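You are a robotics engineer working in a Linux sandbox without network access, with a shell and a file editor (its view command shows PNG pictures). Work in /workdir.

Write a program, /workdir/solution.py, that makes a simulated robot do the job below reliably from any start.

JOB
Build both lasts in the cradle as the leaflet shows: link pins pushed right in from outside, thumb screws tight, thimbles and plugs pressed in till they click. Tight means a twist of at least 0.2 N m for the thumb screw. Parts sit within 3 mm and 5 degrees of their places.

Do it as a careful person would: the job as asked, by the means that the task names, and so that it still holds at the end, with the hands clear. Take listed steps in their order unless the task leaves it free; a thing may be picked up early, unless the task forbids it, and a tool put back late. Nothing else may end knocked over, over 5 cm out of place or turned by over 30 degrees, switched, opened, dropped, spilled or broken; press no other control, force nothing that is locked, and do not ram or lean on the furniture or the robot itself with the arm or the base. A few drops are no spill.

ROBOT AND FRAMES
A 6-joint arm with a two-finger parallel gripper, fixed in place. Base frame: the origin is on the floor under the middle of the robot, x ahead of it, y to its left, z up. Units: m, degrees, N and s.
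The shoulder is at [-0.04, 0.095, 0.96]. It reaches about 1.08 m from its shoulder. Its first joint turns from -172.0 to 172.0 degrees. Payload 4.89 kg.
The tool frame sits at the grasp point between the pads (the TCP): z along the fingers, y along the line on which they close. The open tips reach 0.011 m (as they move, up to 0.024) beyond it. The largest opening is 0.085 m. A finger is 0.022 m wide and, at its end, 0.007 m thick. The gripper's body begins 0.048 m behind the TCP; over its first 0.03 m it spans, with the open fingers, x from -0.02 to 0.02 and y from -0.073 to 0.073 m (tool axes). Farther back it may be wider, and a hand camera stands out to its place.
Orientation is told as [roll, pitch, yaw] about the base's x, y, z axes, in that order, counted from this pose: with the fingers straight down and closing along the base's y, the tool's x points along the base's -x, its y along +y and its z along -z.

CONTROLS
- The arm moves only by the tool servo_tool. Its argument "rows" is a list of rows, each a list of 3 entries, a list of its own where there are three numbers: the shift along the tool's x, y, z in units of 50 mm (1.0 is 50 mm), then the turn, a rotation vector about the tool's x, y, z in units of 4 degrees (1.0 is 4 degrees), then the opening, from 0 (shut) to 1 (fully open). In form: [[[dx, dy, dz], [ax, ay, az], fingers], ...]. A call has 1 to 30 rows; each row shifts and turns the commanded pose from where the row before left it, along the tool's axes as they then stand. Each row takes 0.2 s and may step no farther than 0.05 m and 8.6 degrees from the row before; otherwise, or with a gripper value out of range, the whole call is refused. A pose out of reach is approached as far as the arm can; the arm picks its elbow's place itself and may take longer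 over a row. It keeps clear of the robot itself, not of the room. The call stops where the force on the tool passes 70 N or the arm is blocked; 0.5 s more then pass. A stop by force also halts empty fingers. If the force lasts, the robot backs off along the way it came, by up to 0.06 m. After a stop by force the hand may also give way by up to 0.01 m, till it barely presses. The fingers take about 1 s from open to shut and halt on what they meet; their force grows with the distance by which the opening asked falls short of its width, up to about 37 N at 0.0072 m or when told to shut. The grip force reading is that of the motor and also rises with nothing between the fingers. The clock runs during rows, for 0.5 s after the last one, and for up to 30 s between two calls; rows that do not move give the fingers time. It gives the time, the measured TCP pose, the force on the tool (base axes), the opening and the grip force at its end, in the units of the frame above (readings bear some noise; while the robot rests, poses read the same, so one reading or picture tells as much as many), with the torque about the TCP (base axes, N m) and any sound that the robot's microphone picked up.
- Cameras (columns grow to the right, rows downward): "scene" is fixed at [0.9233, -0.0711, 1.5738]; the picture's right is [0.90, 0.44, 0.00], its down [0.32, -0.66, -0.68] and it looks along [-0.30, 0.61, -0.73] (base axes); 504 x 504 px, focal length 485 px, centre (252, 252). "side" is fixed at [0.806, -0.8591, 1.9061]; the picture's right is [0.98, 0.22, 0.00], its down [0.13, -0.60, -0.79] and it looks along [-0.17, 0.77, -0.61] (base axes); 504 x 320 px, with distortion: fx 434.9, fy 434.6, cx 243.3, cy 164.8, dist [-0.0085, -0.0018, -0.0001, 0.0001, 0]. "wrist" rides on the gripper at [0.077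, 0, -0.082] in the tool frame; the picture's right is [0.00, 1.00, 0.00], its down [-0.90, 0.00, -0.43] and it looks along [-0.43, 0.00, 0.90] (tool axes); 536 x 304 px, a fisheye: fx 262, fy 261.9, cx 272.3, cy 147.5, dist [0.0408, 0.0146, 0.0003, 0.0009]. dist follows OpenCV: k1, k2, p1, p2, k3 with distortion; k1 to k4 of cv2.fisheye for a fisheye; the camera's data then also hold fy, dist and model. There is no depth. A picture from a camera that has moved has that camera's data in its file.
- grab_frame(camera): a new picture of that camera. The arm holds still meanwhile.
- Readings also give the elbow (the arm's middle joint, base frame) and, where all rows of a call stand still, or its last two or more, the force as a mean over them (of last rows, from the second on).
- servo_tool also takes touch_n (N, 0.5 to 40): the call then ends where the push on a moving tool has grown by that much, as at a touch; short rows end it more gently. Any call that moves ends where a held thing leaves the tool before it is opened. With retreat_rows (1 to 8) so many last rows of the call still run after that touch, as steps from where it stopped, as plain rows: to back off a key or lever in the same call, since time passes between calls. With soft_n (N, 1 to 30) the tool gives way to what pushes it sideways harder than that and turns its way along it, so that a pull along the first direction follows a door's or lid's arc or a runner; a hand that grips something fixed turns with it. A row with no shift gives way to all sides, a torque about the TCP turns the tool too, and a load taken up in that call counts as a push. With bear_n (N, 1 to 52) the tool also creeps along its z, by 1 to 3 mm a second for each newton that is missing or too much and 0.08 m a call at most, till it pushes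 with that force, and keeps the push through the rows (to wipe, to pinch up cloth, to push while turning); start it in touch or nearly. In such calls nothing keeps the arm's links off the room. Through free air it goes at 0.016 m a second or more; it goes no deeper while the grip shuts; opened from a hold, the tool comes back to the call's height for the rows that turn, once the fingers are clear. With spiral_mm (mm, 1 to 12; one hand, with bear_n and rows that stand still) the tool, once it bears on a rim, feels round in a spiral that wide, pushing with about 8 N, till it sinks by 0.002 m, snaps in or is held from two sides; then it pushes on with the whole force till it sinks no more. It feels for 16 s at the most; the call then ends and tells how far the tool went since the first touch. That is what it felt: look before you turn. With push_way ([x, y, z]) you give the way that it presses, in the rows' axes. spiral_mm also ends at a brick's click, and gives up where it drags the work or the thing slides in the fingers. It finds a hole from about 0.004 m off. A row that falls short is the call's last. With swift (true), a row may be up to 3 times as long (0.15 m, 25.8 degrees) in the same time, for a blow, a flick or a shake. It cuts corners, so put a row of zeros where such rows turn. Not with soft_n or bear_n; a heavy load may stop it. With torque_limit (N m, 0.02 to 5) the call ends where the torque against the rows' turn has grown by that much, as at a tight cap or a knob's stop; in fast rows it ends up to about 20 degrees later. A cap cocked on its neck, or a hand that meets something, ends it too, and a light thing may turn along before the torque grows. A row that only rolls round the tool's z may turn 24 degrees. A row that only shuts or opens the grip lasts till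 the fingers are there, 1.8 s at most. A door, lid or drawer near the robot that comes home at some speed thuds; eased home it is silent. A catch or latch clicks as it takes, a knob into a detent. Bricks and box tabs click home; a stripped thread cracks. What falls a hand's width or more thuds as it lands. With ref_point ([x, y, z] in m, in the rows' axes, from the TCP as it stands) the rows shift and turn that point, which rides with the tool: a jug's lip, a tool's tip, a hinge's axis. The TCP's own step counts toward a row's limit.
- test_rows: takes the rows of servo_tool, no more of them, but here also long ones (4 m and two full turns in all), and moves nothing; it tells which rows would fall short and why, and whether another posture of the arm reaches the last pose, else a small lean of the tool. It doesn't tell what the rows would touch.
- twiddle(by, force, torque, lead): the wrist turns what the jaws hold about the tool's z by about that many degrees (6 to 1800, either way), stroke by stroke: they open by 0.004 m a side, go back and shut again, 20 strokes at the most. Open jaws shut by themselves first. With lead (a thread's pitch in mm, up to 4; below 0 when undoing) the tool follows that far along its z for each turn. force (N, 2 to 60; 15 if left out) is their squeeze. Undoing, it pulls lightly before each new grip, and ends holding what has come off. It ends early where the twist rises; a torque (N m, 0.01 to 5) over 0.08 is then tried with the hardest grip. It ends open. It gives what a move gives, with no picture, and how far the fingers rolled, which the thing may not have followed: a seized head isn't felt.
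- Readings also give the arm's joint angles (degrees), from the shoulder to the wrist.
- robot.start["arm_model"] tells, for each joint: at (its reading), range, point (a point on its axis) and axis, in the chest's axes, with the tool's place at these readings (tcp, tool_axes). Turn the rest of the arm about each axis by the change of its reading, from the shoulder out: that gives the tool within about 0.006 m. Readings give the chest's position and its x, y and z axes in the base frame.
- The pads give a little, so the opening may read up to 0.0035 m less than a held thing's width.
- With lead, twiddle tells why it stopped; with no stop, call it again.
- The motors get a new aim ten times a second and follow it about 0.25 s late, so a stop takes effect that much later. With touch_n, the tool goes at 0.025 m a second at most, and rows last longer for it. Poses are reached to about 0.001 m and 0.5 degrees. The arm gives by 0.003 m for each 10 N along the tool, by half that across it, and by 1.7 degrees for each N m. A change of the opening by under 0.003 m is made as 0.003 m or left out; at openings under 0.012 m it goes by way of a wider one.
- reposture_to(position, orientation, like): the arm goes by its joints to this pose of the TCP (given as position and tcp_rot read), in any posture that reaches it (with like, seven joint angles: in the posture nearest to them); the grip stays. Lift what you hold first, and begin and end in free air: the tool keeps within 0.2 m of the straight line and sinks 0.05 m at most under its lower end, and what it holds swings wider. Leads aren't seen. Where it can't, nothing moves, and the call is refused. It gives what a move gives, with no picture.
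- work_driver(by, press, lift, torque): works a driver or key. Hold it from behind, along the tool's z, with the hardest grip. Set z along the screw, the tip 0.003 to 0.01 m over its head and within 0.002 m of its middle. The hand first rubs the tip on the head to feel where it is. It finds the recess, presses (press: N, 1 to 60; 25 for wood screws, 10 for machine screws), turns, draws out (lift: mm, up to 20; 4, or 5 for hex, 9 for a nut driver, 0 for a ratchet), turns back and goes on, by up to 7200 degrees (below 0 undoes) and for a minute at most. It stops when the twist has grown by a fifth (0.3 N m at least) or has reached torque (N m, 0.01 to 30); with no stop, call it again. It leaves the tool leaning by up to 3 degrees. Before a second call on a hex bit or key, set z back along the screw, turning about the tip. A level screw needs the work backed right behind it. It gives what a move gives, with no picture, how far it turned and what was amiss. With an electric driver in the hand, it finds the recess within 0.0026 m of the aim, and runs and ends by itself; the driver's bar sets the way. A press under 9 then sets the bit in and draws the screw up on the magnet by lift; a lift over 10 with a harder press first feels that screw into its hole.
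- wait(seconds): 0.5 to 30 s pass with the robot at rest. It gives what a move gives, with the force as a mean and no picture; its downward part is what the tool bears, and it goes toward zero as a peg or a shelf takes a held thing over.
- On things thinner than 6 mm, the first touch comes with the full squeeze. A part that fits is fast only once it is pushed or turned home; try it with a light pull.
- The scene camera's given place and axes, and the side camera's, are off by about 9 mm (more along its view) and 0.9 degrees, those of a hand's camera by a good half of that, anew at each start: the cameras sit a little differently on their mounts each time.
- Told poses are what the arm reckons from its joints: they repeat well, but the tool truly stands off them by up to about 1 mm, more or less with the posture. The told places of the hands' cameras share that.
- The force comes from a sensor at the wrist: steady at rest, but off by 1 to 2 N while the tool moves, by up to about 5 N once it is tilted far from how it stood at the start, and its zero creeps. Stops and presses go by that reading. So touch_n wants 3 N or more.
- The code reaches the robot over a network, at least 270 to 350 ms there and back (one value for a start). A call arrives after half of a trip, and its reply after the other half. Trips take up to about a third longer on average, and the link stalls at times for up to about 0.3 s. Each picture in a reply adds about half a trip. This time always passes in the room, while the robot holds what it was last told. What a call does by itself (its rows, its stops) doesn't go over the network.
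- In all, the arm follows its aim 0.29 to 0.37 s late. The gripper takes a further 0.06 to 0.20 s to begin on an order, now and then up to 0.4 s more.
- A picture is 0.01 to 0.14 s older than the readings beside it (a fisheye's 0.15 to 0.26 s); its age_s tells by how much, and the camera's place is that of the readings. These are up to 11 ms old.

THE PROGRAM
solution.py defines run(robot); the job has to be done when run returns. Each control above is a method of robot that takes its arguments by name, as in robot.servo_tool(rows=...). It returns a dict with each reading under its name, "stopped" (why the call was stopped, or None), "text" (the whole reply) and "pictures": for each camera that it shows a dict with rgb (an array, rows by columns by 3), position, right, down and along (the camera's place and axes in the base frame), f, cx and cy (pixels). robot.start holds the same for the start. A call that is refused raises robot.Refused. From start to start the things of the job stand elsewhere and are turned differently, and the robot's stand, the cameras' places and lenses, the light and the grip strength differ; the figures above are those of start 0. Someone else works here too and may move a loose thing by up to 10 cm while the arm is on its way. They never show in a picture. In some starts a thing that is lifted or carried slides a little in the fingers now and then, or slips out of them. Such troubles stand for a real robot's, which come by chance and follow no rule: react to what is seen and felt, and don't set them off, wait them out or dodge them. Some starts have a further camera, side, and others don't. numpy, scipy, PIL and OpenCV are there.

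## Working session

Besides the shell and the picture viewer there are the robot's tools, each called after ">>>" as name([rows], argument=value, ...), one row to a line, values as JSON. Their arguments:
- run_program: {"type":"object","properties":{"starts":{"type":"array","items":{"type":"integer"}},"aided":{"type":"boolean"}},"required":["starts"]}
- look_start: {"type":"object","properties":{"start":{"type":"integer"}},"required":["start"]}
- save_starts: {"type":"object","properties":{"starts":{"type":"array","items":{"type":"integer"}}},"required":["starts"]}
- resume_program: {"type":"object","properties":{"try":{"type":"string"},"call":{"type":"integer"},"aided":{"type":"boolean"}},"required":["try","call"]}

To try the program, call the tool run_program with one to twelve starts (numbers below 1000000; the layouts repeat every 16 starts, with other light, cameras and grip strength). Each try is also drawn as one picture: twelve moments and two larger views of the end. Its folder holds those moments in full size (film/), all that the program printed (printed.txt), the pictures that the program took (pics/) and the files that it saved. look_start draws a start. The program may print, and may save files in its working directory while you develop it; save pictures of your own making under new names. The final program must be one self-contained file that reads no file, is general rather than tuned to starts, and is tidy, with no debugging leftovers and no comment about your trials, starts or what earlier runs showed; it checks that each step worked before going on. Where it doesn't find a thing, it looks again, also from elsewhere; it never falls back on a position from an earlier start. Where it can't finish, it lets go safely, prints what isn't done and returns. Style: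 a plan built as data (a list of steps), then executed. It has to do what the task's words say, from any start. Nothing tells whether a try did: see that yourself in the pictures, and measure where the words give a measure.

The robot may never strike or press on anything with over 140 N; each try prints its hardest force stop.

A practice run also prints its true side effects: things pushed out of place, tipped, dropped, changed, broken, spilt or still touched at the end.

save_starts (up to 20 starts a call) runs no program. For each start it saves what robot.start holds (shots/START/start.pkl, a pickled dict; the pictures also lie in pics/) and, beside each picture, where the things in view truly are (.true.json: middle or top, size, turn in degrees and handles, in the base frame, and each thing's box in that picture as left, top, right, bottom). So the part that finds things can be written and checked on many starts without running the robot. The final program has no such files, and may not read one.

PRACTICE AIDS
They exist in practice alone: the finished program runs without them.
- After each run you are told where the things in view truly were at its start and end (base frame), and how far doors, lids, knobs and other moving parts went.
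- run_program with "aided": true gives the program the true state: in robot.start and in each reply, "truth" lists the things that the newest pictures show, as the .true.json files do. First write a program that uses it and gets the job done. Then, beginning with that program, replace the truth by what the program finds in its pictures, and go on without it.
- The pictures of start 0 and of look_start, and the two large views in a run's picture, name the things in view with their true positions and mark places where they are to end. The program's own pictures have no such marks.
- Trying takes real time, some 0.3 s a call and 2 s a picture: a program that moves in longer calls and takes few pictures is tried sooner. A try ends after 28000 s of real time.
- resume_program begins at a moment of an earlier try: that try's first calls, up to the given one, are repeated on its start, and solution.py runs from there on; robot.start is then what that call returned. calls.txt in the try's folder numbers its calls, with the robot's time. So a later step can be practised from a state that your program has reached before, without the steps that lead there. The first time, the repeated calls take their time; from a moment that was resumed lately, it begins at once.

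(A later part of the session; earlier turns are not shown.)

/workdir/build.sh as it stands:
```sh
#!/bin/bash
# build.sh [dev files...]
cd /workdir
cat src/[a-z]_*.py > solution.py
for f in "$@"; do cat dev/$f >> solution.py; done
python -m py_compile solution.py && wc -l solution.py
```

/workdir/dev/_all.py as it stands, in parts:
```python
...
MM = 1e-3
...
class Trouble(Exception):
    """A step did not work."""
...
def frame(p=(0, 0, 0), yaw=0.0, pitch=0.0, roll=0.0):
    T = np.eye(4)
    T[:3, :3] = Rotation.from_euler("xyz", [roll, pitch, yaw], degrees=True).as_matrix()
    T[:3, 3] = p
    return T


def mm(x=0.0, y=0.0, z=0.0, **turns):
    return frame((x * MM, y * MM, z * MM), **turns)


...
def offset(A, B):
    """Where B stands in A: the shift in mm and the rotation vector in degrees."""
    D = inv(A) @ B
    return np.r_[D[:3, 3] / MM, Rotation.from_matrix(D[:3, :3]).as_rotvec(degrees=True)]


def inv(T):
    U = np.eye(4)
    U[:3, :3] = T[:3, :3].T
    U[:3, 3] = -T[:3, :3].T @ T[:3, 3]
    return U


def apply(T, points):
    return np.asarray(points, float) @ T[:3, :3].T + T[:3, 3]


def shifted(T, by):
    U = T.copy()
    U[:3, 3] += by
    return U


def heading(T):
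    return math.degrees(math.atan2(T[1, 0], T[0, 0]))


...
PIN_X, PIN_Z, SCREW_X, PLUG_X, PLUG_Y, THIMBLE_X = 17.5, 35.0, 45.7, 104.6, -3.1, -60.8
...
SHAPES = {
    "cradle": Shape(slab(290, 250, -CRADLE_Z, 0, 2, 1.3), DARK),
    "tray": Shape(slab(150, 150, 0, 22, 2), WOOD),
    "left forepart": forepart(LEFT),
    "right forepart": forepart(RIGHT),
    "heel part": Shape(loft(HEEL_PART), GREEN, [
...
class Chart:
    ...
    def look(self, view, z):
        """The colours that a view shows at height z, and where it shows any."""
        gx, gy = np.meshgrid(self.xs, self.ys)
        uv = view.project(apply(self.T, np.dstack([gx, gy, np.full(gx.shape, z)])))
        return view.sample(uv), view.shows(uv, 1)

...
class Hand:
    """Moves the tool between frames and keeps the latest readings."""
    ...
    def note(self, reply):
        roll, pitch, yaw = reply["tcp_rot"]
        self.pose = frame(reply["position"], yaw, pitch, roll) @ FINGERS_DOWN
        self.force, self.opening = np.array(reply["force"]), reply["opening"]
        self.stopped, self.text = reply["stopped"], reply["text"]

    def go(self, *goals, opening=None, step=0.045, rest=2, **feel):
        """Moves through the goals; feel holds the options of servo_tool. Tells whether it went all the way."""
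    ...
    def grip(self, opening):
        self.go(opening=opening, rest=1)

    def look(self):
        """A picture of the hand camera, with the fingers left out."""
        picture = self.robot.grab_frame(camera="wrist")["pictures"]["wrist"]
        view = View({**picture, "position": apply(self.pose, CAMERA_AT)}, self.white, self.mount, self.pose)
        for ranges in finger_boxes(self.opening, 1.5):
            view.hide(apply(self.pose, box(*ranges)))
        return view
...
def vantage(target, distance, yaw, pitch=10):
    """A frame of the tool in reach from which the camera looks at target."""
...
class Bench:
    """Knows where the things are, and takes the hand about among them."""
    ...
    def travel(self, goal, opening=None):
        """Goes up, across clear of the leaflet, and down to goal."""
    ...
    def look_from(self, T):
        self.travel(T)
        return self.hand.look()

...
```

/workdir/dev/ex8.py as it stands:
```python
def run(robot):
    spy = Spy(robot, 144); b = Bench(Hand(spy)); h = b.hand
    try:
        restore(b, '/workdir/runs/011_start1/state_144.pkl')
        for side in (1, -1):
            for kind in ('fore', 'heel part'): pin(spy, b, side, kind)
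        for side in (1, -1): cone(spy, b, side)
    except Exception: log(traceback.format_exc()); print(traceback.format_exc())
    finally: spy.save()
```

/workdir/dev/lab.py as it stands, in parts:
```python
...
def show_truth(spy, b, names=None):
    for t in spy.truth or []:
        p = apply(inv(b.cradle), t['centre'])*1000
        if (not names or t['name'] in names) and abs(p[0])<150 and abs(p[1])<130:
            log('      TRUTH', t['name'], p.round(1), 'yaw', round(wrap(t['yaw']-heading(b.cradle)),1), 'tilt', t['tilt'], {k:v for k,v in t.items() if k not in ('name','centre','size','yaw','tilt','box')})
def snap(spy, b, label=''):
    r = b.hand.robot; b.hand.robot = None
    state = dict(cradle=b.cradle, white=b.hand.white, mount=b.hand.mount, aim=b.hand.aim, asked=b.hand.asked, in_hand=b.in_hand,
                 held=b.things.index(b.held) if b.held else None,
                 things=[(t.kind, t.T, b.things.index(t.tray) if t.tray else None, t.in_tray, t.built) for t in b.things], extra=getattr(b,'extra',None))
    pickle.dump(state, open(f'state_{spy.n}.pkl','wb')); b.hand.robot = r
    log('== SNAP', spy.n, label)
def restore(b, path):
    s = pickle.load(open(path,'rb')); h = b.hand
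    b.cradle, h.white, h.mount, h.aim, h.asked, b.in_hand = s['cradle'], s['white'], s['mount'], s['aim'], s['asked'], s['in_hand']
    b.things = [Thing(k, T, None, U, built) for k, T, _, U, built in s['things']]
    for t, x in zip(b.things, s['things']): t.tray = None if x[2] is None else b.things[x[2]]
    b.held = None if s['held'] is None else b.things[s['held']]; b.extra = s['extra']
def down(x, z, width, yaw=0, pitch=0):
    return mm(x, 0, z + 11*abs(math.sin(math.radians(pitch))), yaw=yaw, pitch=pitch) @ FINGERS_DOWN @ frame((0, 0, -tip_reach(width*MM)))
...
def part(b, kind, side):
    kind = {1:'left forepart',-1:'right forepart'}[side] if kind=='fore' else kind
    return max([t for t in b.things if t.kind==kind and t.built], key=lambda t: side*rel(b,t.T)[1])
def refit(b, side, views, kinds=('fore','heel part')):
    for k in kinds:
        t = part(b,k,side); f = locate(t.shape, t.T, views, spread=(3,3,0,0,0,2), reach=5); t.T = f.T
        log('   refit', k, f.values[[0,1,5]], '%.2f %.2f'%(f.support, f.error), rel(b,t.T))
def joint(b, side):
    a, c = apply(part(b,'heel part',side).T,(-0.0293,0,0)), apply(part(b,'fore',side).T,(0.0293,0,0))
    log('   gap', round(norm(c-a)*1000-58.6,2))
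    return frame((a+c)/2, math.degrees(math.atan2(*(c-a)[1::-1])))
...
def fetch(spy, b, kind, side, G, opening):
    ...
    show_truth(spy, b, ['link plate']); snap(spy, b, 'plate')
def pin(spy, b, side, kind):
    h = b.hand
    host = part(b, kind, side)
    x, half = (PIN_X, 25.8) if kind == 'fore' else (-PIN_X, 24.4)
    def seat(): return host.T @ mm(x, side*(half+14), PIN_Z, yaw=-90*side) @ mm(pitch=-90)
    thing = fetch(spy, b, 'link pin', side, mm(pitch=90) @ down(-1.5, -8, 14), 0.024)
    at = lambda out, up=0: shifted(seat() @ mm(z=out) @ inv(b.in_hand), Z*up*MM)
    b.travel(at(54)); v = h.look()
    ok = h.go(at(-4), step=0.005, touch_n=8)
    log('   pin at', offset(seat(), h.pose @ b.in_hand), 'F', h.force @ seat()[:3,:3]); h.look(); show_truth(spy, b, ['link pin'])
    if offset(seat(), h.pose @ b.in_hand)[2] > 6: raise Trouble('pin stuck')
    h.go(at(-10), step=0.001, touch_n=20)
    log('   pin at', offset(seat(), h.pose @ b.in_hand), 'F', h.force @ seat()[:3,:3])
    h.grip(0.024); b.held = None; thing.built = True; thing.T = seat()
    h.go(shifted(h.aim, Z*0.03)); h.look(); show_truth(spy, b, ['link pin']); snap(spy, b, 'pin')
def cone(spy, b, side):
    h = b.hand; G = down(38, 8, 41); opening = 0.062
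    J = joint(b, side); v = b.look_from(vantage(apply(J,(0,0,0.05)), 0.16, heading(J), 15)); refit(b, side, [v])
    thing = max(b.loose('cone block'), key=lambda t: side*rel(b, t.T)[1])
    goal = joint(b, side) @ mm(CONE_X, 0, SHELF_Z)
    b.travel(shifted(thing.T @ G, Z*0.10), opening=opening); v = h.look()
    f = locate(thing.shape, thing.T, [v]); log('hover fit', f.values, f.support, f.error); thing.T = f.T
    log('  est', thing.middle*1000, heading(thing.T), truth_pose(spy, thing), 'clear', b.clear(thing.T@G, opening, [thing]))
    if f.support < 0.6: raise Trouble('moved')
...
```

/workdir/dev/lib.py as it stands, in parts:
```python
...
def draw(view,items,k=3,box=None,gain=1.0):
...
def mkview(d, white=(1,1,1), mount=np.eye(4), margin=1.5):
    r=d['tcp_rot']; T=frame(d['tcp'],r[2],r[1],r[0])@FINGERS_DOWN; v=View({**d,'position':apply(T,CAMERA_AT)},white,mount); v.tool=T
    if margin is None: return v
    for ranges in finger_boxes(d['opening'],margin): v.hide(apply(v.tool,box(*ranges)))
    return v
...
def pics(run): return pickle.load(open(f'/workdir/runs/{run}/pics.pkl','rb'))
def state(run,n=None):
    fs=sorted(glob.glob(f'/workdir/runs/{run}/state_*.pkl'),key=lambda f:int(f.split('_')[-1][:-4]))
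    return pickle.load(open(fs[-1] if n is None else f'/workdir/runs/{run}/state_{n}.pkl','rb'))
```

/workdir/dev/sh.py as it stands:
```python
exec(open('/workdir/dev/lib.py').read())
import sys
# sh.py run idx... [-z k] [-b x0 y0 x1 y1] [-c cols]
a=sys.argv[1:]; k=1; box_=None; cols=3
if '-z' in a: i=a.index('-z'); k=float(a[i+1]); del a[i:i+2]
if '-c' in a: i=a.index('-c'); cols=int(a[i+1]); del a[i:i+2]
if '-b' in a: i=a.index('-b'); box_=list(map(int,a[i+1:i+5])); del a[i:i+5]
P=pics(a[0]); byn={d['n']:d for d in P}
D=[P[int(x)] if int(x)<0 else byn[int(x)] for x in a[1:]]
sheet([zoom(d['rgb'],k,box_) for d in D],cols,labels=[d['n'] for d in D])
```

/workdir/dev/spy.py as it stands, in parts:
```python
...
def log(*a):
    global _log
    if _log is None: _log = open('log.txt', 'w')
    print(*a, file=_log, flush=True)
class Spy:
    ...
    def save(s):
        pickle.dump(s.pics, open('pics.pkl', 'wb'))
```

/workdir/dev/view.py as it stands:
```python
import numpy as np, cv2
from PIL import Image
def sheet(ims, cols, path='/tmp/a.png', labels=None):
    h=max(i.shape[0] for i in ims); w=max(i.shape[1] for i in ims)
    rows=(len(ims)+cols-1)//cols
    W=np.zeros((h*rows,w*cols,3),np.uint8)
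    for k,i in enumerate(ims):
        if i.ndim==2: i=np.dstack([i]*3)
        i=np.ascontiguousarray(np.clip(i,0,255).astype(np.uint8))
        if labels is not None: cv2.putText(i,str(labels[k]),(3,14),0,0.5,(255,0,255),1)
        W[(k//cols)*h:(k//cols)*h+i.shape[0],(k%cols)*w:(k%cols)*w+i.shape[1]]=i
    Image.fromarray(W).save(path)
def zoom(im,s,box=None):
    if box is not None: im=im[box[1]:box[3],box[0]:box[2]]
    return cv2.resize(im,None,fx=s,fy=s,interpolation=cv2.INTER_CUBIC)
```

```bash
cd /workdir; python - <<'EOF'
s=open('dev/lab.py').read()
i=s.index('def pin(spy'); j=s.index('def cone(spy')
new='''SEARCH = [(0,0),(1,0),(-1,0),(0,1),(0,-1),(1,1),(1,-1),(-1,1),(-1,-1),(2,0),(-2,0),(0,2),(0,-2)]
def steady(b, T, tip, way):
    h = b.hand
    h.go(T @ inv(b.in_hand), rest=2)
    for k in range(3):
        e = apply(T, tip) - apply(h.pose @ b.in_hand, tip); e -= way * (e @ way)
        log('      steady', e*1000)
        if np.abs(e).max() < 0.45*MM or k == 2: break
        h.go(shifted(h.aim, e), rest=2)
def insert(b, seat, way, lead, tip, slack, step=0.0015, touch=5, first=None):
    h = b.hand
    u = Z if abs(way[2]) < 0.5 else seat[:3,0]; v = np.cross(way, u)
    for a, c in SEARCH:
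        steady(b, shifted(seat, (a*u + c*v - way*lead)*MM), tip, way)
        h.go(shifted(h.aim, way*(lead+3)*MM), step=step, touch_n=touch)
        e = (apply(h.pose @ b.in_hand, tip) - apply(seat, tip))/MM; left = -e @ way
        log('   insert', (a, c), 'left %.1f'%left, 'lateral %.2f %.2f'%(e@u, e@v))
        if left < slack: return
        lead = min(lead, left + 3)
        h.go(shifted(h.aim, -way*(lead-left)*MM), rest=0)
    raise Trouble('stuck')
def pin(spy, b, side, kind):
    h = b.hand
    host = part(b, kind, side)
    x, half = (PIN_X, 25.8) if kind == 'fore' else (-PIN_X, 24.4)
    seat = host.T @ mm(x, side*(half+14), PIN_Z, yaw=-90*side) @ mm(pitch=-90)
    thing = fetch(spy, b, 'link pin', side, mm(pitch=90) @ down(-1.5, -8, 14), 0.024)
    at = lambda out: seat @ mm(z=out) @ inv(b.in_hand)
    b.travel(at(56)); v = h.look()
    insert(b, seat, -seat[:3,2], 52, (0,0,-0.061), 4)
    h.go(shifted(h.aim, -seat[:3,2]*0.008), step=0.001, touch_n=12)
    log('   pin at', offset(seat, h.pose @ b.in_hand)); h.look()
    h.grip(0.024); b.held = None; thing.built = True; thing.T = seat
    h.go(shifted(h.aim, Z*0.03)); h.look(); show_truth(spy, b, ['link pin']); snap(spy, b, 'pin')
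'''
open('dev/lab.py','w').write(s[:i]+new+s[j:])
EOF
cat > lg.sh <<'EOF'
#!/bin/bash
# lg.sh run_dir from_pattern : compact log
sed -n "/$2/,\$p" /workdir/runs/$1/log.txt | grep -v "\] picture" | sed 's/mean force: \[[^]]*\]//; s/ servo / /; s/the force on the tool changed by as much as was asked; the commanded pose now lies where it stopped/TOUCH/; s/the force on the tool changed by as much as was asked; the commanded pose now lies on[^/]*/TOUCH2/; s/ M=\[[^]]*\]//; s/stopped in row/row/; s/, /,/g; s/  */ /g' | cut -c1-${3:-230}
EOF
./build.sh spy.py lab.py ex8.py
```

```text
1036 solution.py
```

>>> resume_program(try="011_start1", call=144, aided=true)

```text
start 1: the program ran to its end; ended at 490 s after 114 calls; force stops 0; side effects: none; picture: runs/015_start1/film.png
truly, at the start (base frame, m): left forepart middle [0.365, 0.751, 0.768], turned 54.0 degrees; heel part middle [0.228, 0.633, 0.787], turned 48.0 degrees; cone block middle [0.265, 0.864, 0.763], turned 69.0 degrees; link plate middle [0.14, 0.673, 0.772], turned 43.0 degrees; link pin middle [0.068, 0.738, 0.774], turned -47.0 degrees; link pin middle [0.1, 0.705, 0.774], turned -47.0 degrees; right forepart middle [0.65, 0.45, 0.768], turned 53.0 degrees; heel part middle [0.534, 0.324, 0.787], turned 30.0 degrees; cone block middle [0.79, 0.401, 0.763], turned 55.0 degrees; link plate middle [0.718, 0.164, 0.772], turned 56.0 degrees; link pin middle [0.634, 0.212, 0.774], turned -34.0 degrees; link pin middle [0.672, 0.186, 0.774], turned -34.0 degrees; thumb screw middle [0.13, 0.793, 0.774], turned -47.0 degrees; steel thimble middle [0.162, 0.759, 0.764], turned -47.0 degrees; size plug middle [0.193, 0.726, 0.763], turned -47.0 degrees; thumb screw middle [0.682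, 0.278, 0.774], turned -34.0 degrees
truly, at the end (base frame, m): left forepart middle [0.458, 0.647, 0.776], turned 46.0 degrees; heel part middle [0.369, 0.559, 0.795], turned 45.0 degrees; cone block middle [0.414, 0.603, 0.821], turned 45.0 degrees; link plate middle [0.404, 0.593, 0.792], turned 45.0 degrees; link pin middle [0.409, 0.614, 0.783], turned -134.0 degrees; link pin middle [0.383, 0.587, 0.783], turned -135.0 degrees; right forepart middle [0.54, 0.564, 0.776], turned 44.0 degrees; heel part middle [0.453, 0.474, 0.795], turned 46.0 degrees; cone block middle [0.497, 0.52, 0.821], turned 46.0 degrees; link plate middle [0.487, 0.51, 0.792], turned 46.0 degrees; link pin middle [0.481, 0.489, 0.783], turned 46.0 degrees; link pin middle [0.508, 0.515, 0.783], turned 44.0 degrees; thumb screw middle [0.13, 0.793, 0.774], turned -47.0 degrees; steel thimble middle [0.162, 0.759, 0.764], turned -47.0 degrees; size plug middle [0.192, 0.726, 0.763], turned -47.0 degrees; thumb screw middle [0.682, 0.278, 0.774], turned -34.0 degrees
```

```bash
cd /workdir; ./lg.sh 015_start1 "." 200 | grep -v "^tray\| own\| est" | awk '/SNAP/{n++} n>=4 || !/^ \[/'
```

```text
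 steady [0.32 0.31 0.71]
 steady [ 0.12 0.12 -0.39]
 insert (0,0) left 1.1 lateral 0.49 -0.79
 pin at [ 0.99 0.61 0.85 0.23 0.4 -0.3 ]
 TRUTH link pin [-8.5 69.1 34.6] yaw -179.1 tilt 90 {'foot_top_z': [0.775,0.791]}
== SNAP 162 pin
 steady [ 0.17 0.17 -0.93]
 steady [-0.24 -0.24 0.27]
 insert (0,0) left 2.2 lateral 0.53 -0.16
 pin at [ 0.6 0.23 2.11 -0.17 0.3 0.1 ]
 TRUTH link pin [-8.5 69.1 34.6] yaw -179.1 tilt 90 {'foot_top_z': [0.775,0.791]}
 TRUTH link pin [-43.8 67.8 34.6] yaw 178.9 tilt 90 {'foot_top_z': [0.775,0.791]}
== SNAP 180 pin
 steady [-0.08 -0.08 1.42]
 steady [ 0.37 0.37 -0.68]
 steady [0.02 0.02 0.62]
 insert (0,0) left 1.3 lateral 0.18 -0.03
 pin at [ 0.58 0.15 0.81 -0.03 0.6 -0. ]
 TRUTH link pin [-8.5 69.1 34.6] yaw -179.1 tilt 90 {'foot_top_z': [0.775,0.791]}
 TRUTH link pin [-43.8 67.8 34.6] yaw 178.9 tilt 90 {'foot_top_z': [0.775,0.791]}
 TRUTH link pin [ -8.8 -70.9 34.6] yaw -0.1 tilt 90 {'foot_top_z': [0.775,0.791]}
== SNAP 199 pin
 steady [0.16 0.16 0.18]
 insert (0,0) left 1.1 lateral 0.39 -0.60
 pin at [ 1.09 -0.33 0.73 0.1 0.4 -0.2 ]
 TRUTH link pin [-8.5 69.1 34.6] yaw -179.1 tilt 90 {'foot_top_z': [0.775,0.791]}
 TRUTH link pin [-43.8 67.8 34.6] yaw 178.9 tilt 90 {'foot_top_z': [0.775,0.791]}
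 TRUTH link pin [-44.2 -69.4 34.6] yaw -0.1 tilt 90 {'foot_top_z': [0.775,0.791]}
 TRUTH link pin [ -8.1 -71.6 34.6] yaw -0.1 tilt 90 {'foot_top_z': [0.775,0.791]}
== SNAP 216 pin
 gap -0.2
 [217] 424s 19 p=[420.2,611.1,858.4] r=[0.4,14.8,45.8] F=[-0.3,0.1,-0.1] o=24.0 g=0.0 
 refit fore [ 0.86 -0.2 1.19] 0.57 0.35 [-25.78 58.2 0. 0. 0. 0.9 ]
 refit heel part [-0.3 0.46 -0.63] 0.80 0.49 [-26.73 58.6 0. 0. 0. -1.54]
 gap 0.94
 [219] 428s 13 p=[257.8,850.0,873.3] r=[0.1,-0.1,68.4] F=[-0.2,-0.3,-0.2] o=62.0 g=0.0 
hover fit [-0.04 -0.33 0. 0. 0. -0.01] 0.9914529914529915 0.26791318626943494
 [221] 430s 2 p=[258.2,850.1,821.9] r=[0.1,-0.1,68.4] F=[-0.2,0.3,-0.2] o=62.0 g=0.1 
 [222] 433s 4 {'touch_n': 6} p=[258.2,850.5,771.7] r=[0.0,-0.1,68.4] F=[-0.4,0.0,0.3] o=62.0 g=0.1 
 [223] 436s 1 p=[258.2,850.5,771.8] r=[0.1,-0.1,68.4] F=[-0.2,-0.2,0.3] o=40.4 g=32.8 
gripped [ 0.49 -0.45 0. 0. 0. -0.24] 0.9700598802395209 0.38636680135609375
in hand0 [-0.29 -0.06 0.73 0.1 0.36 0.09] 0.9943820224719101 0.28702066137722904 [0.21 0.21 0.27 0.28 0.22 0.21]
 [225] 440s 15 p=[401.8,592.3,888.2] r=[0.5,-0.2,44.7] F=[0.0,-0.3,-1.3] o=40.4 g=31.9 
in hand [-0.7 -0.14 0.98 0.19 0.84 0.1 ] 0.9230769230769231 0.3459443311965119 slide [-0.42 -0.07 0.24 0.09 0.49 0.01]
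 [227] 442s 1 p=[404.4,595.0,877.1] r=[0.5,-0.1,44.7] F=[-0.5,-0.2,-1.4] o=40.4 g=32.0 
 [228] 444s 3 {'touch_n': 7} p=[404.5,594.8,851.4] r=[0.5,-0.2,44.7] F=[-0.2,-0.3,-1.0] o=40.4 g=31.9 
 [230] 447s 9 {'touch_n': 4} p=[400.3,591.4,851.1] r=[0.5,-0.2,44.7] F=[0.7,0.8,-1.0] o=40.4 g=31.9 / row 9: TOUCH2
rear touch [-2.45 0.33 21.24 0.4 -0.1 -0.01]
 [231] 449s 3 p=[402.0,592.9,849.8] r=[0.1,-0.4,44.7] F=[-0.5,-0.3,-1.1] o=40.4 g=31.8 
 [233] 451s 3 {'touch_n': 7} p=[401.8,593.0,830.0] r=[0.1,-0.3,44.7] F=[-0.4,0.0,0.7] o=40.4 g=32.4 row 2: TOUCH2
placed at [-0.2 0.21 0.07 0. -0.2 -0.01]
 [235] 453s 1 p=[401.7,593.0,830.0] r=[0.1,-0.3,44.7] F=[-0.2,0.0,0.1] o=62.4 g=0.0 
 [236] 455s 4 p=[401.7,592.9,910.0] r=[0.1,-0.3,44.7] F=[-0.3,-0.2,-0.7] o=62.4 g=0.1 
after [ 0.21 1.02 0. 0. 0. -0.1 ] 0.23577235772357724 0.8179306592289267
 TRUTH cone block [-12.7 57.8 72.6] yaw -0.1 tilt 0 {'foot_top_z': [0.798,0.843]}
== SNAP 237 cone block
 gap 0.06
 [238] 458s 9 p=[504.8,527.3,857.7] r=[0.0,15.1,45.5] F=[0.0,0.4,0.3] o=62.4 g=0.0 
 refit fore [ 1. 0.9 -0.92] 0.76 0.46 [-25.52 -57.78 0. 0. 0. -0.86]
 refit heel part [-0.1 0.66 1.82] 0.79 0.46 [-26.7 -58.12 0. 0. 0. 1.82]
 gap 1.17
 [240] 462s 13 p=[779.1,389.3,871.2] r=[0.0,0.2,54.3] F=[-0.4,-0.3,0.1] o=62.4 g=0.0 
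hover fit [ 0.41 -0.98 0. 0. 0. 0.13] 0.9914529914529915 0.277640573014881
 [242] 464s 2 p=[780.4,390.1,820.9] r=[0.0,0.2,54.3] F=[-0.9,-0.4,0.0] o=62.4 g=0.1 
 [243] 468s 4 {'touch_n': 6} p=[780.5,389.4,771.1] r=[0.0,0.2,54.3] F=[-0.6,-0.1,-0.1] o=62.4 g=0.1 
 [244] 470s 1 p=[780.5,389.4,771.3] r=[0.0,0.2,54.3] F=[-1.5,-0.2,0.9] o=40.8 g=32.1 
gripped [ 0.18 -0.63 0. 0. 0. -0.39] 0.9523809523809523 0.4319530083026286
in hand0 [-0.24 0.07 0.66 -0.09 0.48 0.21] 0.9830508474576272 0.32749955571980205 [0.21 0.22 0.28 0.29 0.22 0.23]
 [246] 474s 15 p=[485.4,510.4,889.0] r=[0.0,0.4,46.1] F=[-0.5,-0.3,-0.8] o=40.8 g=31.8 
in hand [-0.85 -0.07 1.1 0.08 0.64 -0.05] 0.9166666666666666 0.3060820043151943 slide [-0.62 -0.14 0.45 0.17 0.16 -0.26]
 [248] 476s 1 p=[487.2,512.3,877.7] r=[0.0,0.4,46.1] F=[-0.3,-0.2,-1.0] o=40.8 g=31.6 
 [249] 478s 3 {'touch_n': 7} p=[487.3,512.2,851.2] r=[0.0,0.4,46.1] F=[-0.2,0.0,-0.8] o=40.8 g=32.1 
 [251] 482s 9 {'touch_n': 4} p=[483.6,508.3,851.2] r=[0.0,0.4,46.1] F=[0.6,1.0,-0.9] o=40.8 g=31.5 / row 9: TOUCH2
rear touch [-2.85 0.18 22.03 -0. 0.2 -0.05]
 [252] 483s 3 p=[485.2,509.9,849.5] r=[0.2,0.0,46.1] F=[-0.3,0.1,-1.4] o=40.8 g=31.8 
 [254] 486s 3 {'touch_n': 7} p=[485.3,509.8,829.4] r=[0.1,0.1,46.1] F=[-0.1,0.0,0.3] o=40.8 g=32.1 / row 3: TOUCH2
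placed at [-0.42 0.06 0.03 0.1 -0.1 -0.05]
 [256] 488s 1 p=[485.2,509.8,829.4] r=[0.2,0.1,46.1] F=[-0.2,0.1,-0.3] o=62.8 g=0.0 
 [257] 489s 4 p=[485.3,509.5,909.4] r=[0.1,0.1,46.1] F=[-0.4,-0.1,-0.9] o=62.8 g=0.0 
after [-0.14 0.46 0. 0. 0. 0.27] 0.20168067226890757 0.8457162791280765
 TRUTH cone block [-12.7 57.8 72.6] yaw -0.1 tilt 0 {'foot_top_z': [0.798,0.843]}
 TRUTH cone block [-13. -59.6 72.6] yaw 0.9 tilt 0 {'foot_top_z': [0.798,0.843]}
== SNAP 258 cone block
```

```bash
cd /workdir/dev; python sh.py 015_start1 218 226 232 237 239 258 -z 2 -b 130 0 410 304 -c 3
```

```text
(no output)
```

View /tmp/a.png

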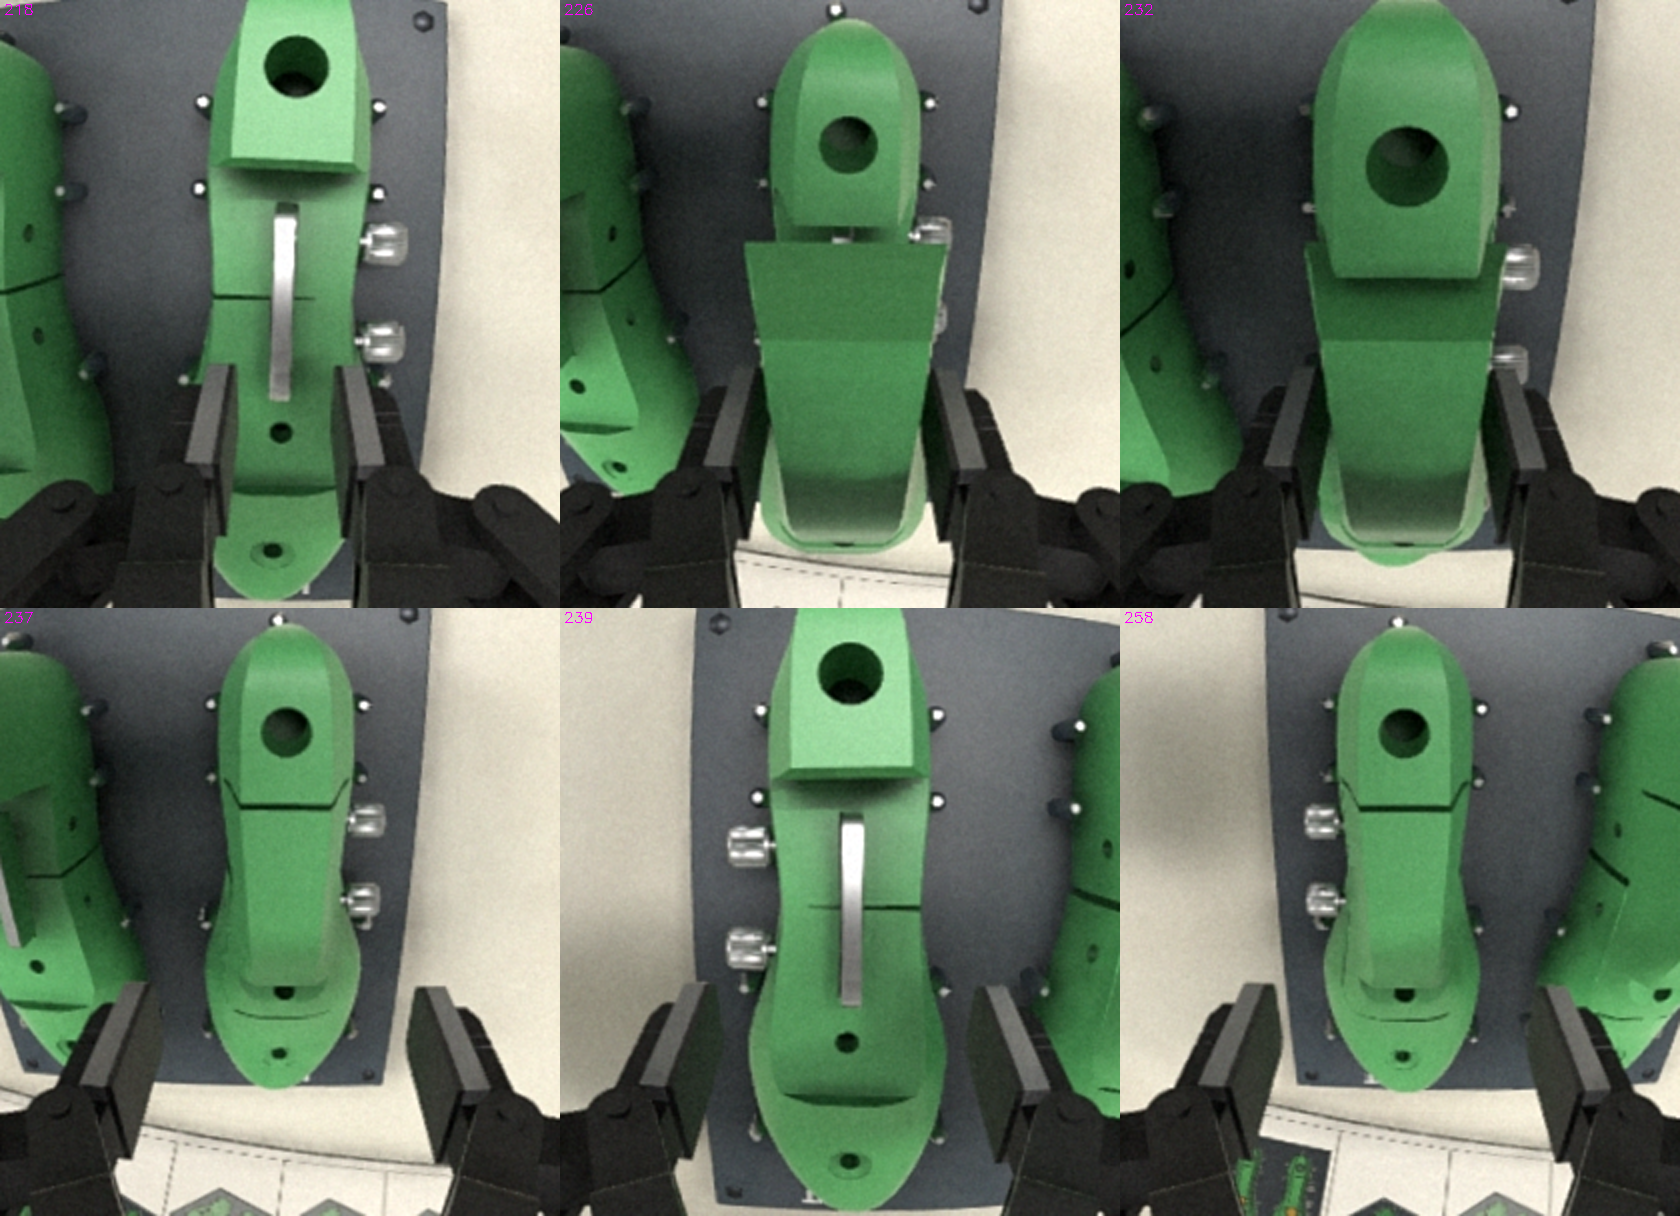

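```bash
cd /workdir/dev; cat > t20.py <<'EOF'
exec(open('lib.py').read())
P={d['n']:d for d in pics('015_start1')}; s=state('015_start1')
ims=[]
for n,bx in ((218,(290,90,350,200)),(239,(200,90,260,200))):
    v=mkview(P[n],s['white'],s['mount'])
    items=[(SHAPES[k],T) for k,T,_,_,built in s['things'] if built and k in('heel part','left forepart','right forepart')]
    for t in P[n]['truth']:
        if t['name']=='link pin':
            c=np.array(t['centre']); side=np.sign(apply(inv(s['cradle']),c)[1])
            T=frame(c,heading(s['cradle'])-90*side)@mm(pitch=-90)@mm(z=30.5); items.append((SHAPES['link pin'],T))
    ims+= [draw(v,[],7,bx),draw(v,items,7,bx)]
sheet(ims,4)
EOF
python t20.py
```

```text
(no output)
```

View /tmp/a.png

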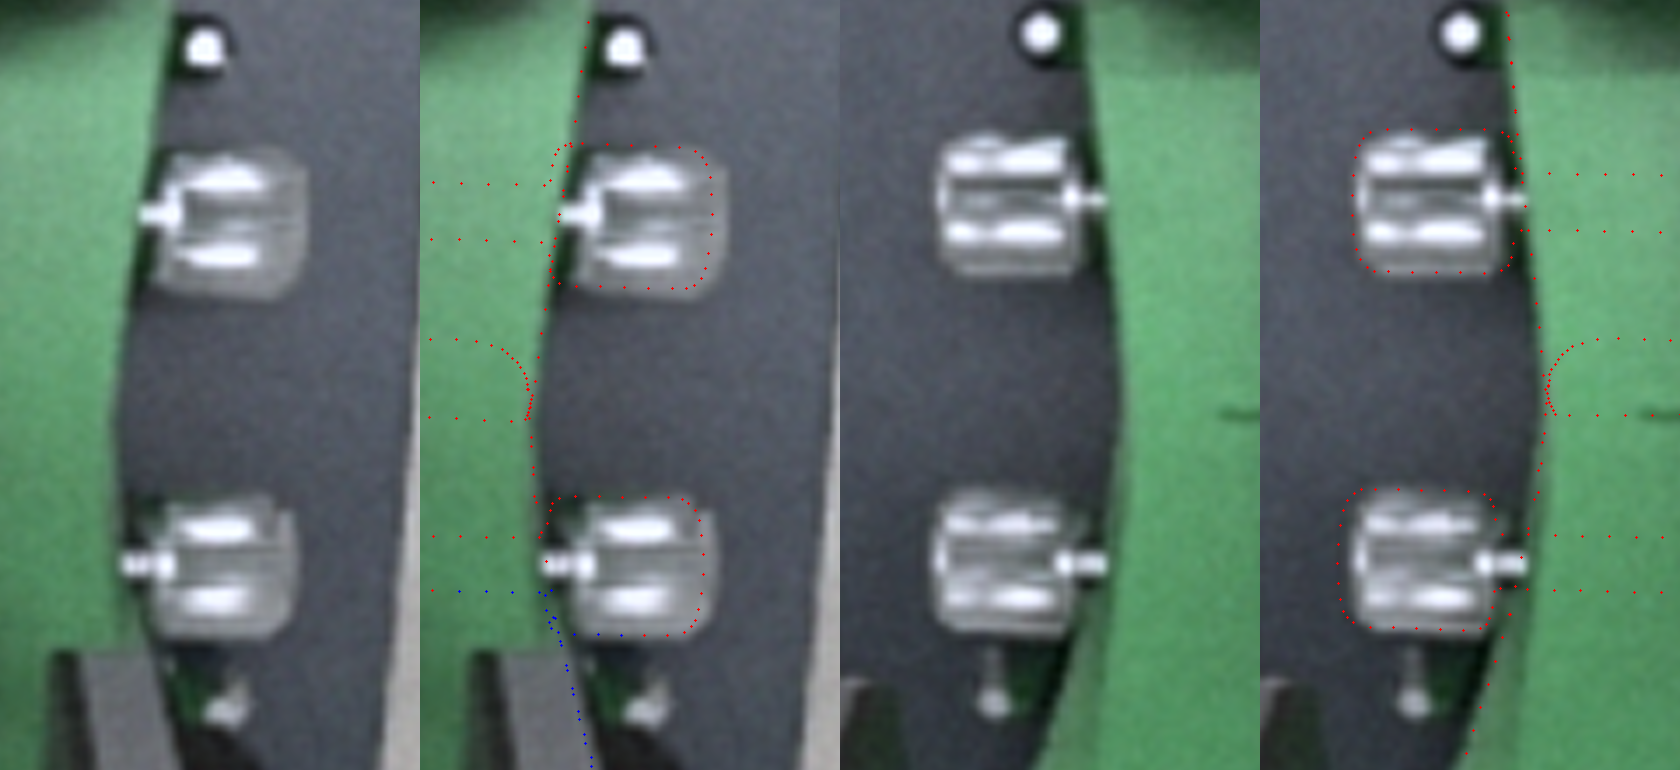

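View /workdir/runs/015_start1/film.png

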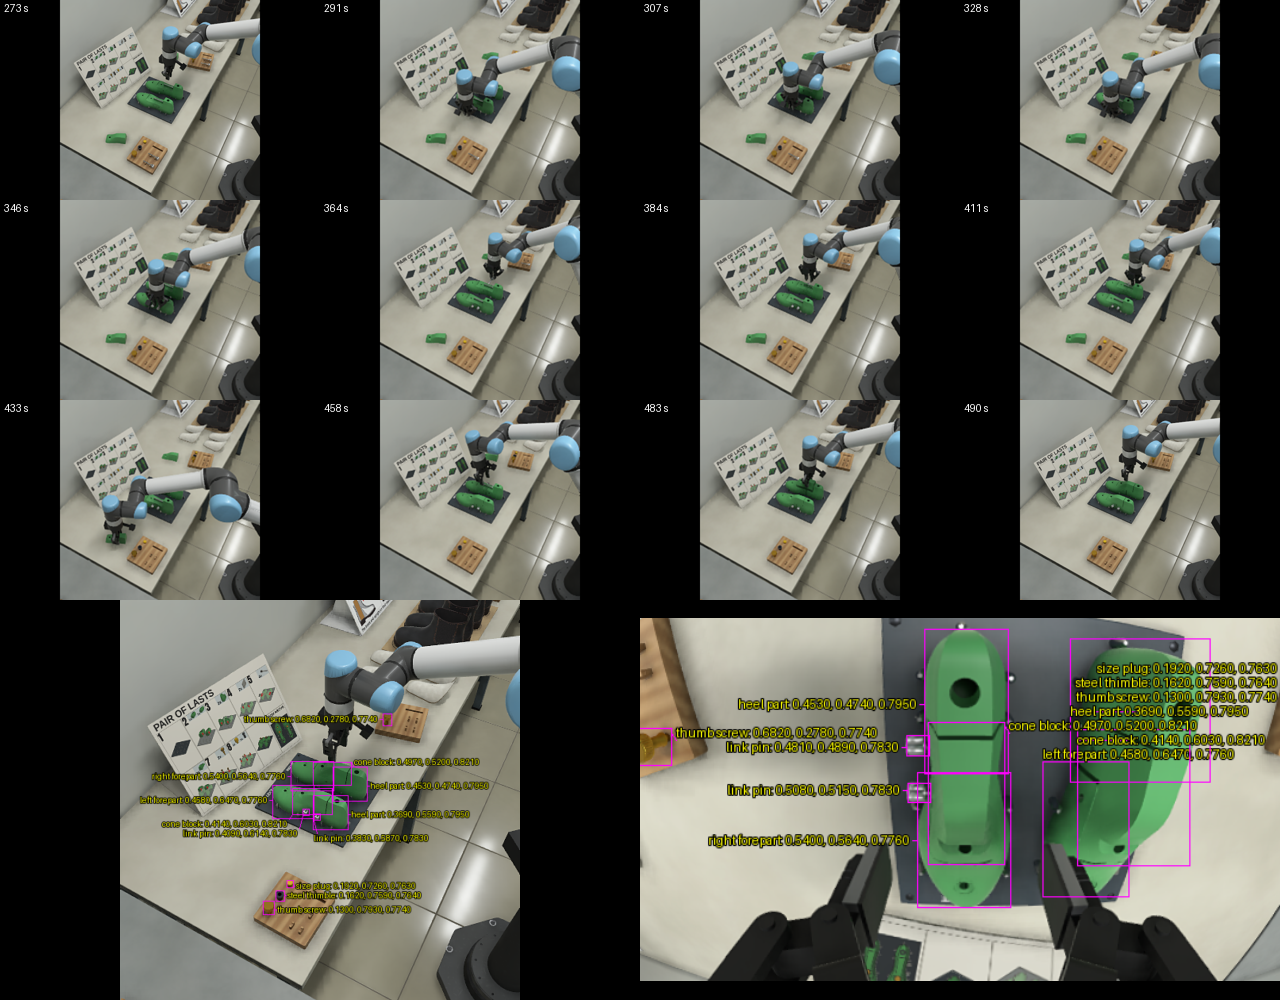

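```bash
cd /workdir; ls runs/002_start0/pics runs/003_start0/pics runs/004_start0/pics pics | head -80; cat dev/ex1.py | head -30
```

```text
pics:

runs/002_start0/pics:
000_scene.json
000_scene.png
000_side.json
000_side.png
000_wrist.json
000_wrist.png
003_wrist.json
003_wrist.png
006_wrist.json
006_wrist.png
008_wrist.json
008_wrist.png
011_wrist.json
011_wrist.png
013_wrist.json
013_wrist.png
015_wrist.json
015_wrist.png
018_wrist.json
018_wrist.png
020_wrist.json
020_wrist.png
023_wrist.json
023_wrist.png
025_wrist.json
025_wrist.png

runs/003_start0/pics:
000_scene.json
000_scene.png
000_side.json
000_side.png
000_wrist.json
000_wrist.png

runs/004_start0/pics:
000_scene.json
000_scene.png
000_side.json
000_side.png
000_wrist.json
000_wrist.png
006_wrist.json
006_wrist.png
012_wrist.json
012_wrist.png
018_wrist.json
018_wrist.png
024_wrist.json
024_wrist.png
030_wrist.json
030_wrist.png
036_wrist.json
036_wrist.png
042_wrist.json
042_wrist.png
048_wrist.json
048_wrist.png
054_wrist.json
054_wrist.png
060_wrist.json
060_wrist.png
064_wrist.json
064_wrist.png
070_wrist.json
070_wrist.png
076_wrist.json
076_wrist.png
080_wrist.json
080_wrist.png
086_wrist.json
086_wrist.png
092_wrist.json
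092_wrist.png
096_wrist.json
096_wrist.png
102_wrist.json
def run(robot):
    import pickle
    a = Arm(robot)
    bl = np.array([0.5797,0.8065,0.74]); br = np.array([0.9003,0.5699,0.74]); up = np.array([0.089,0.121,0.27])
    e = (br-bl)/np.linalg.norm(br-bl); u = up/np.linalg.norm(up); n = np.cross(e,u)
    Rc = np.array([[0,1,0],[-0.9038,0,-0.4278],[-0.4278,0,0.9038]]).T
    Rw = np.array([-e, u, -n]).T
    R = Rw @ Rc.T
    pics = []
    first = True
    for v, us in ((0.20, (0.05,0.125,0.2,0.275,0.35)), (0.075, (0.35,0.275,0.2,0.125,0.05))):
        for uu in us:
            c = bl + e*uu + u*(v+0.015) + n*0.155
            p = c - R @ np.array([0.077,0,-0.082])
            if first:
                rep = a.move(p+n*0.08, R); print(rep['text']); print(rep.keys(), list(rep['pictures']))
                first = False
            rep = a.move(p, R)
            print(np.round(p,4), R2rpy(R).round(2), rep['position'], rep['tcp_rot'], rep['stopped'], rep['joint angles'], rep['time_s'])
            f = robot.grab_frame(camera='wrist'); pics.append(f['pictures']['wrist'])
    print(f['text'])
    pickle.dump(pics, open('leaf.pkl','wb'))
```

```bash
cd /workdir/dev; python - <<'EOF'
from view import *
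ims=[np.array(Image.open(f'/workdir/runs/002_start0/pics/{n}_wrist.png').convert('RGB'))[::-1,::-1] for n in ('015','018','013','025')]
sheet([zoom(i,2.2,(100,0,440,304)) for i in ims],2)
EOF
```

```text
(no output)
```

View /tmp/a.png

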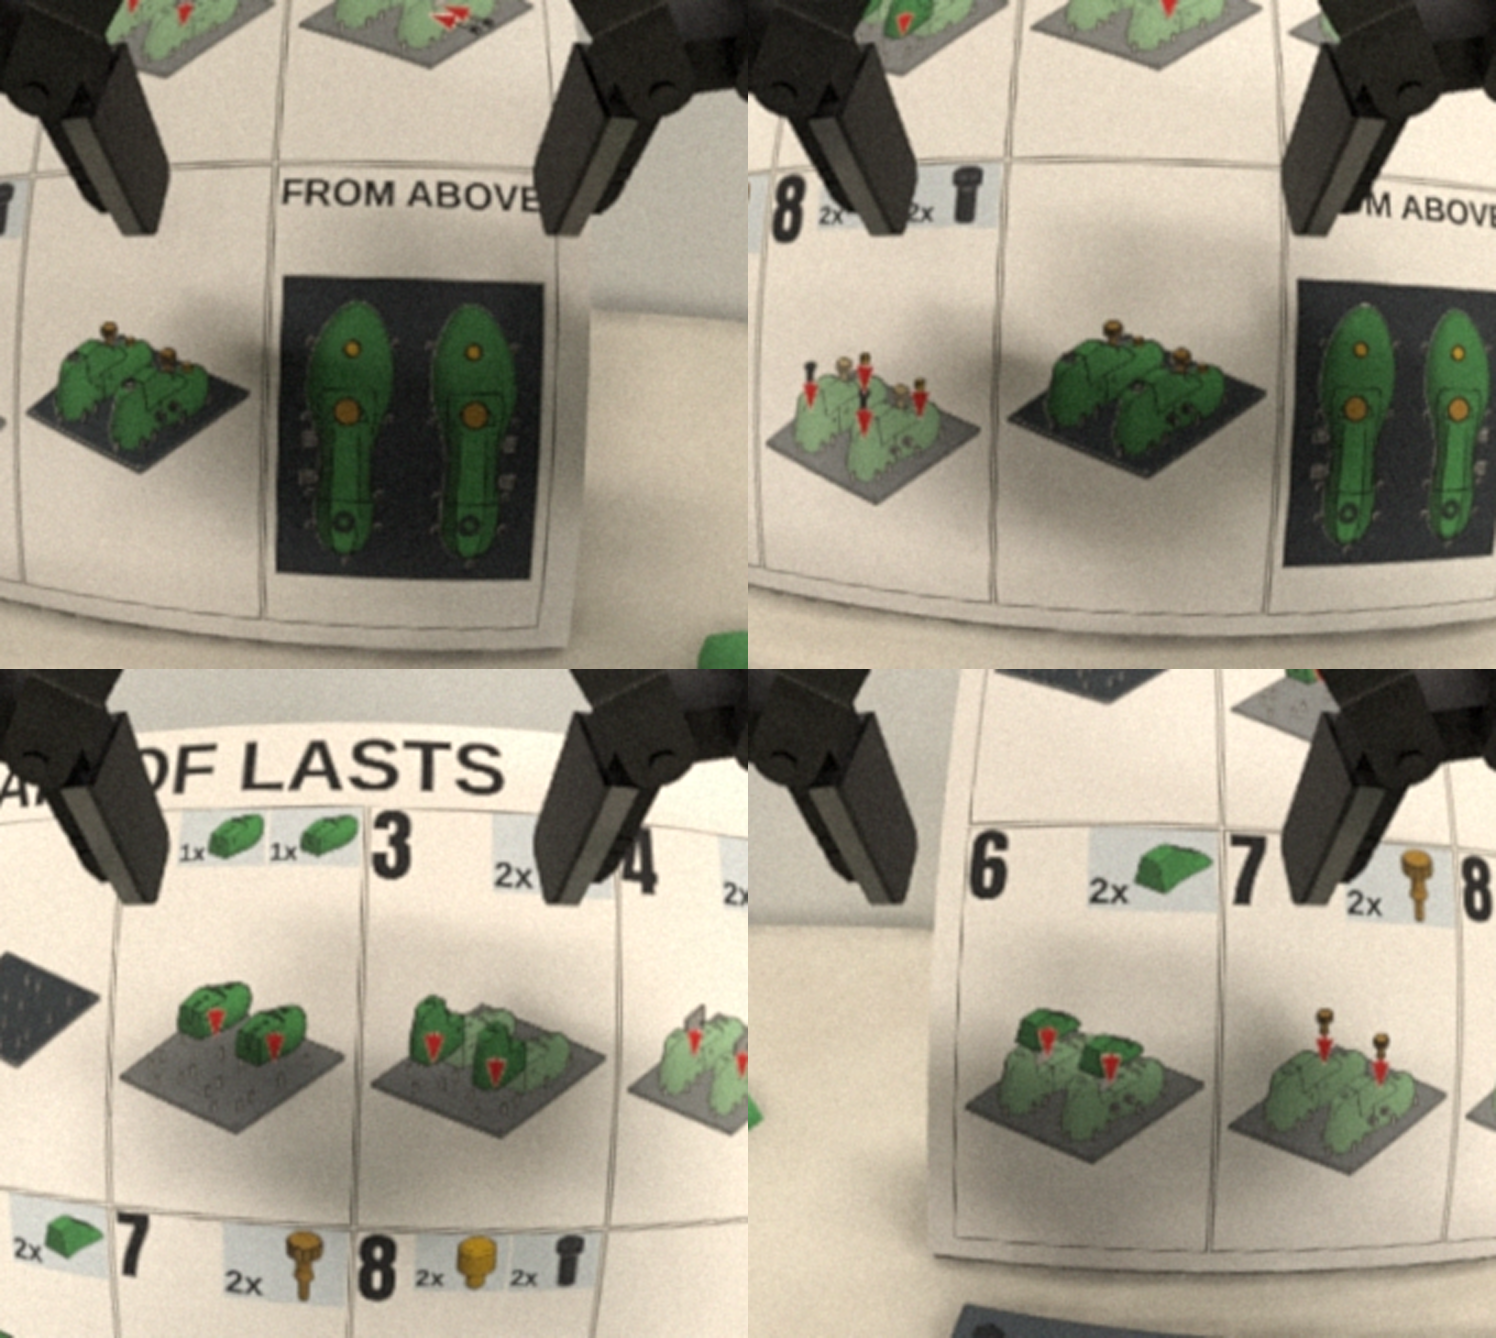

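```bash
cd /workdir; cat >> dev/lab.py <<'EOF'
def look_last(b, side, x=0.0):
    J = joint(b, side); v = b.look_from(vantage(apply(J,(x,0,0.05)), 0.17, heading(J), 15)); refit(b, side, [v]); return v
def screw(spy, b, side):
    h = b.hand
    thing = fetch(spy, b, 'thumb screw', side, down(0,-10,26), 0.040)
    F = part(b,'fore',side).T
    seat = F @ mm(SCREW_X, 0, 107)
    b.travel(shifted(seat @ inv(b.in_hand), Z*0.03)); h.look()
    insert(b, seat, -Z, 20, (0,0,-0.057), 4); h.look()
    log('   screw at', offset(seat, h.pose @ b.in_hand)); show_truth(spy, b, ['thumb screw'])
    for k in range(6):
        rep = h.robot.twiddle(by=720, force=15, torque=0.3, lead=1.25); h.note(rep); h.aim = h.pose; h.asked = h.opening
        log('   screw at', offset(seat, h.pose @ b.in_hand)); h.look(); show_truth(spy, b, ['thumb screw'])
        if h.stopped: break
    b.held = None; thing.built = True; thing.T = seat
    h.go(shifted(h.aim, Z*0.06), opening=0.04); h.look(); snap(spy, b, 'screw')
def press_fit(spy, b, side, kind):
    h = b.hand
    if kind == 'thimble': G, opening, seat, L = down(0,-9,21), 0.035, part(b,'heel part',side).T @ mm(THIMBLE_X, 0, 99), 36
    else: G, opening, seat, L = down(0,-6,16), 0.030, part(b,'fore',side).T @ mm(PLUG_X, PLUG_Y*side, 51), 22
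    thing = fetch(spy, b, kind, side, G, opening)
    stop = seat @ mm(z=9.5 if kind == 'thimble' else 4.5)
    b.travel(shifted(seat @ inv(b.in_hand), Z*(L+8)*MM)); h.look()
    insert(b, stop, -Z, 27 if kind == 'thimble' else 11, (0,0,-L*MM), 3); h.look()
    log('   at', offset(seat, h.pose @ b.in_hand)); show_truth(spy, b, ['steel thimble','size plug'])
    h.grip(opening); b.held = None; thing.built = True; thing.T = seat
    over = seat @ down(0, 0, 0)
    h.go(shifted(over, Z*0.02)); h.look(); h.grip(0.0); show_truth(spy, b, ['steel thimble','size plug'])
    h.go(shifted(over, -Z*0.012), step=0.0012, touch_n=5); log('   touch', offset(over, h.pose))
    h.go(shifted(over, -Z*0.016), step=0.001, touch_n=30); log('   press', offset(over, h.pose))
    h.go(shifted(over, Z*0.06), opening=0.04); h.look(); show_truth(spy, b, ['steel thimble','size plug']); snap(spy, b, kind)
EOF
cat > dev/ex10.py <<'EOF'
def run(robot):
    spy = Spy(robot, 258); b = Bench(Hand(spy)); h = b.hand
    try:
        restore(b, '/workdir/runs/015_start1/state_258.pkl')
        p = [t for t in b.things if t.kind == 'link pin'][0]
        at = lambda out: p.T @ mm(pitch=90) @ down(-11-out, -6, 0)
        b.travel(at(8), opening=0.0); h.look(); show_truth(spy, b, ['link pin'])
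        h.go(at(-6), step=0.001, touch_n=4); log(offset(at(0), h.pose))
        h.go(at(-12), step=0.001, touch_n=26); log(offset(at(0), h.pose)); h.look(); show_truth(spy, b)
        h.go(at(8)); h.go(opening=0.04)
        for side in (1, -1): look_last(b, side); screw(spy, b, side)
        for side in (1, -1):
            for kind in ('plug', 'thimble'): press_fit(spy, b, side, kind)
    except Exception: log(traceback.format_exc()); print(traceback.format_exc())
    finally: spy.save()
EOF
./build.sh spy.py lab.py ex10.py
```

```text
1073 solution.py
```

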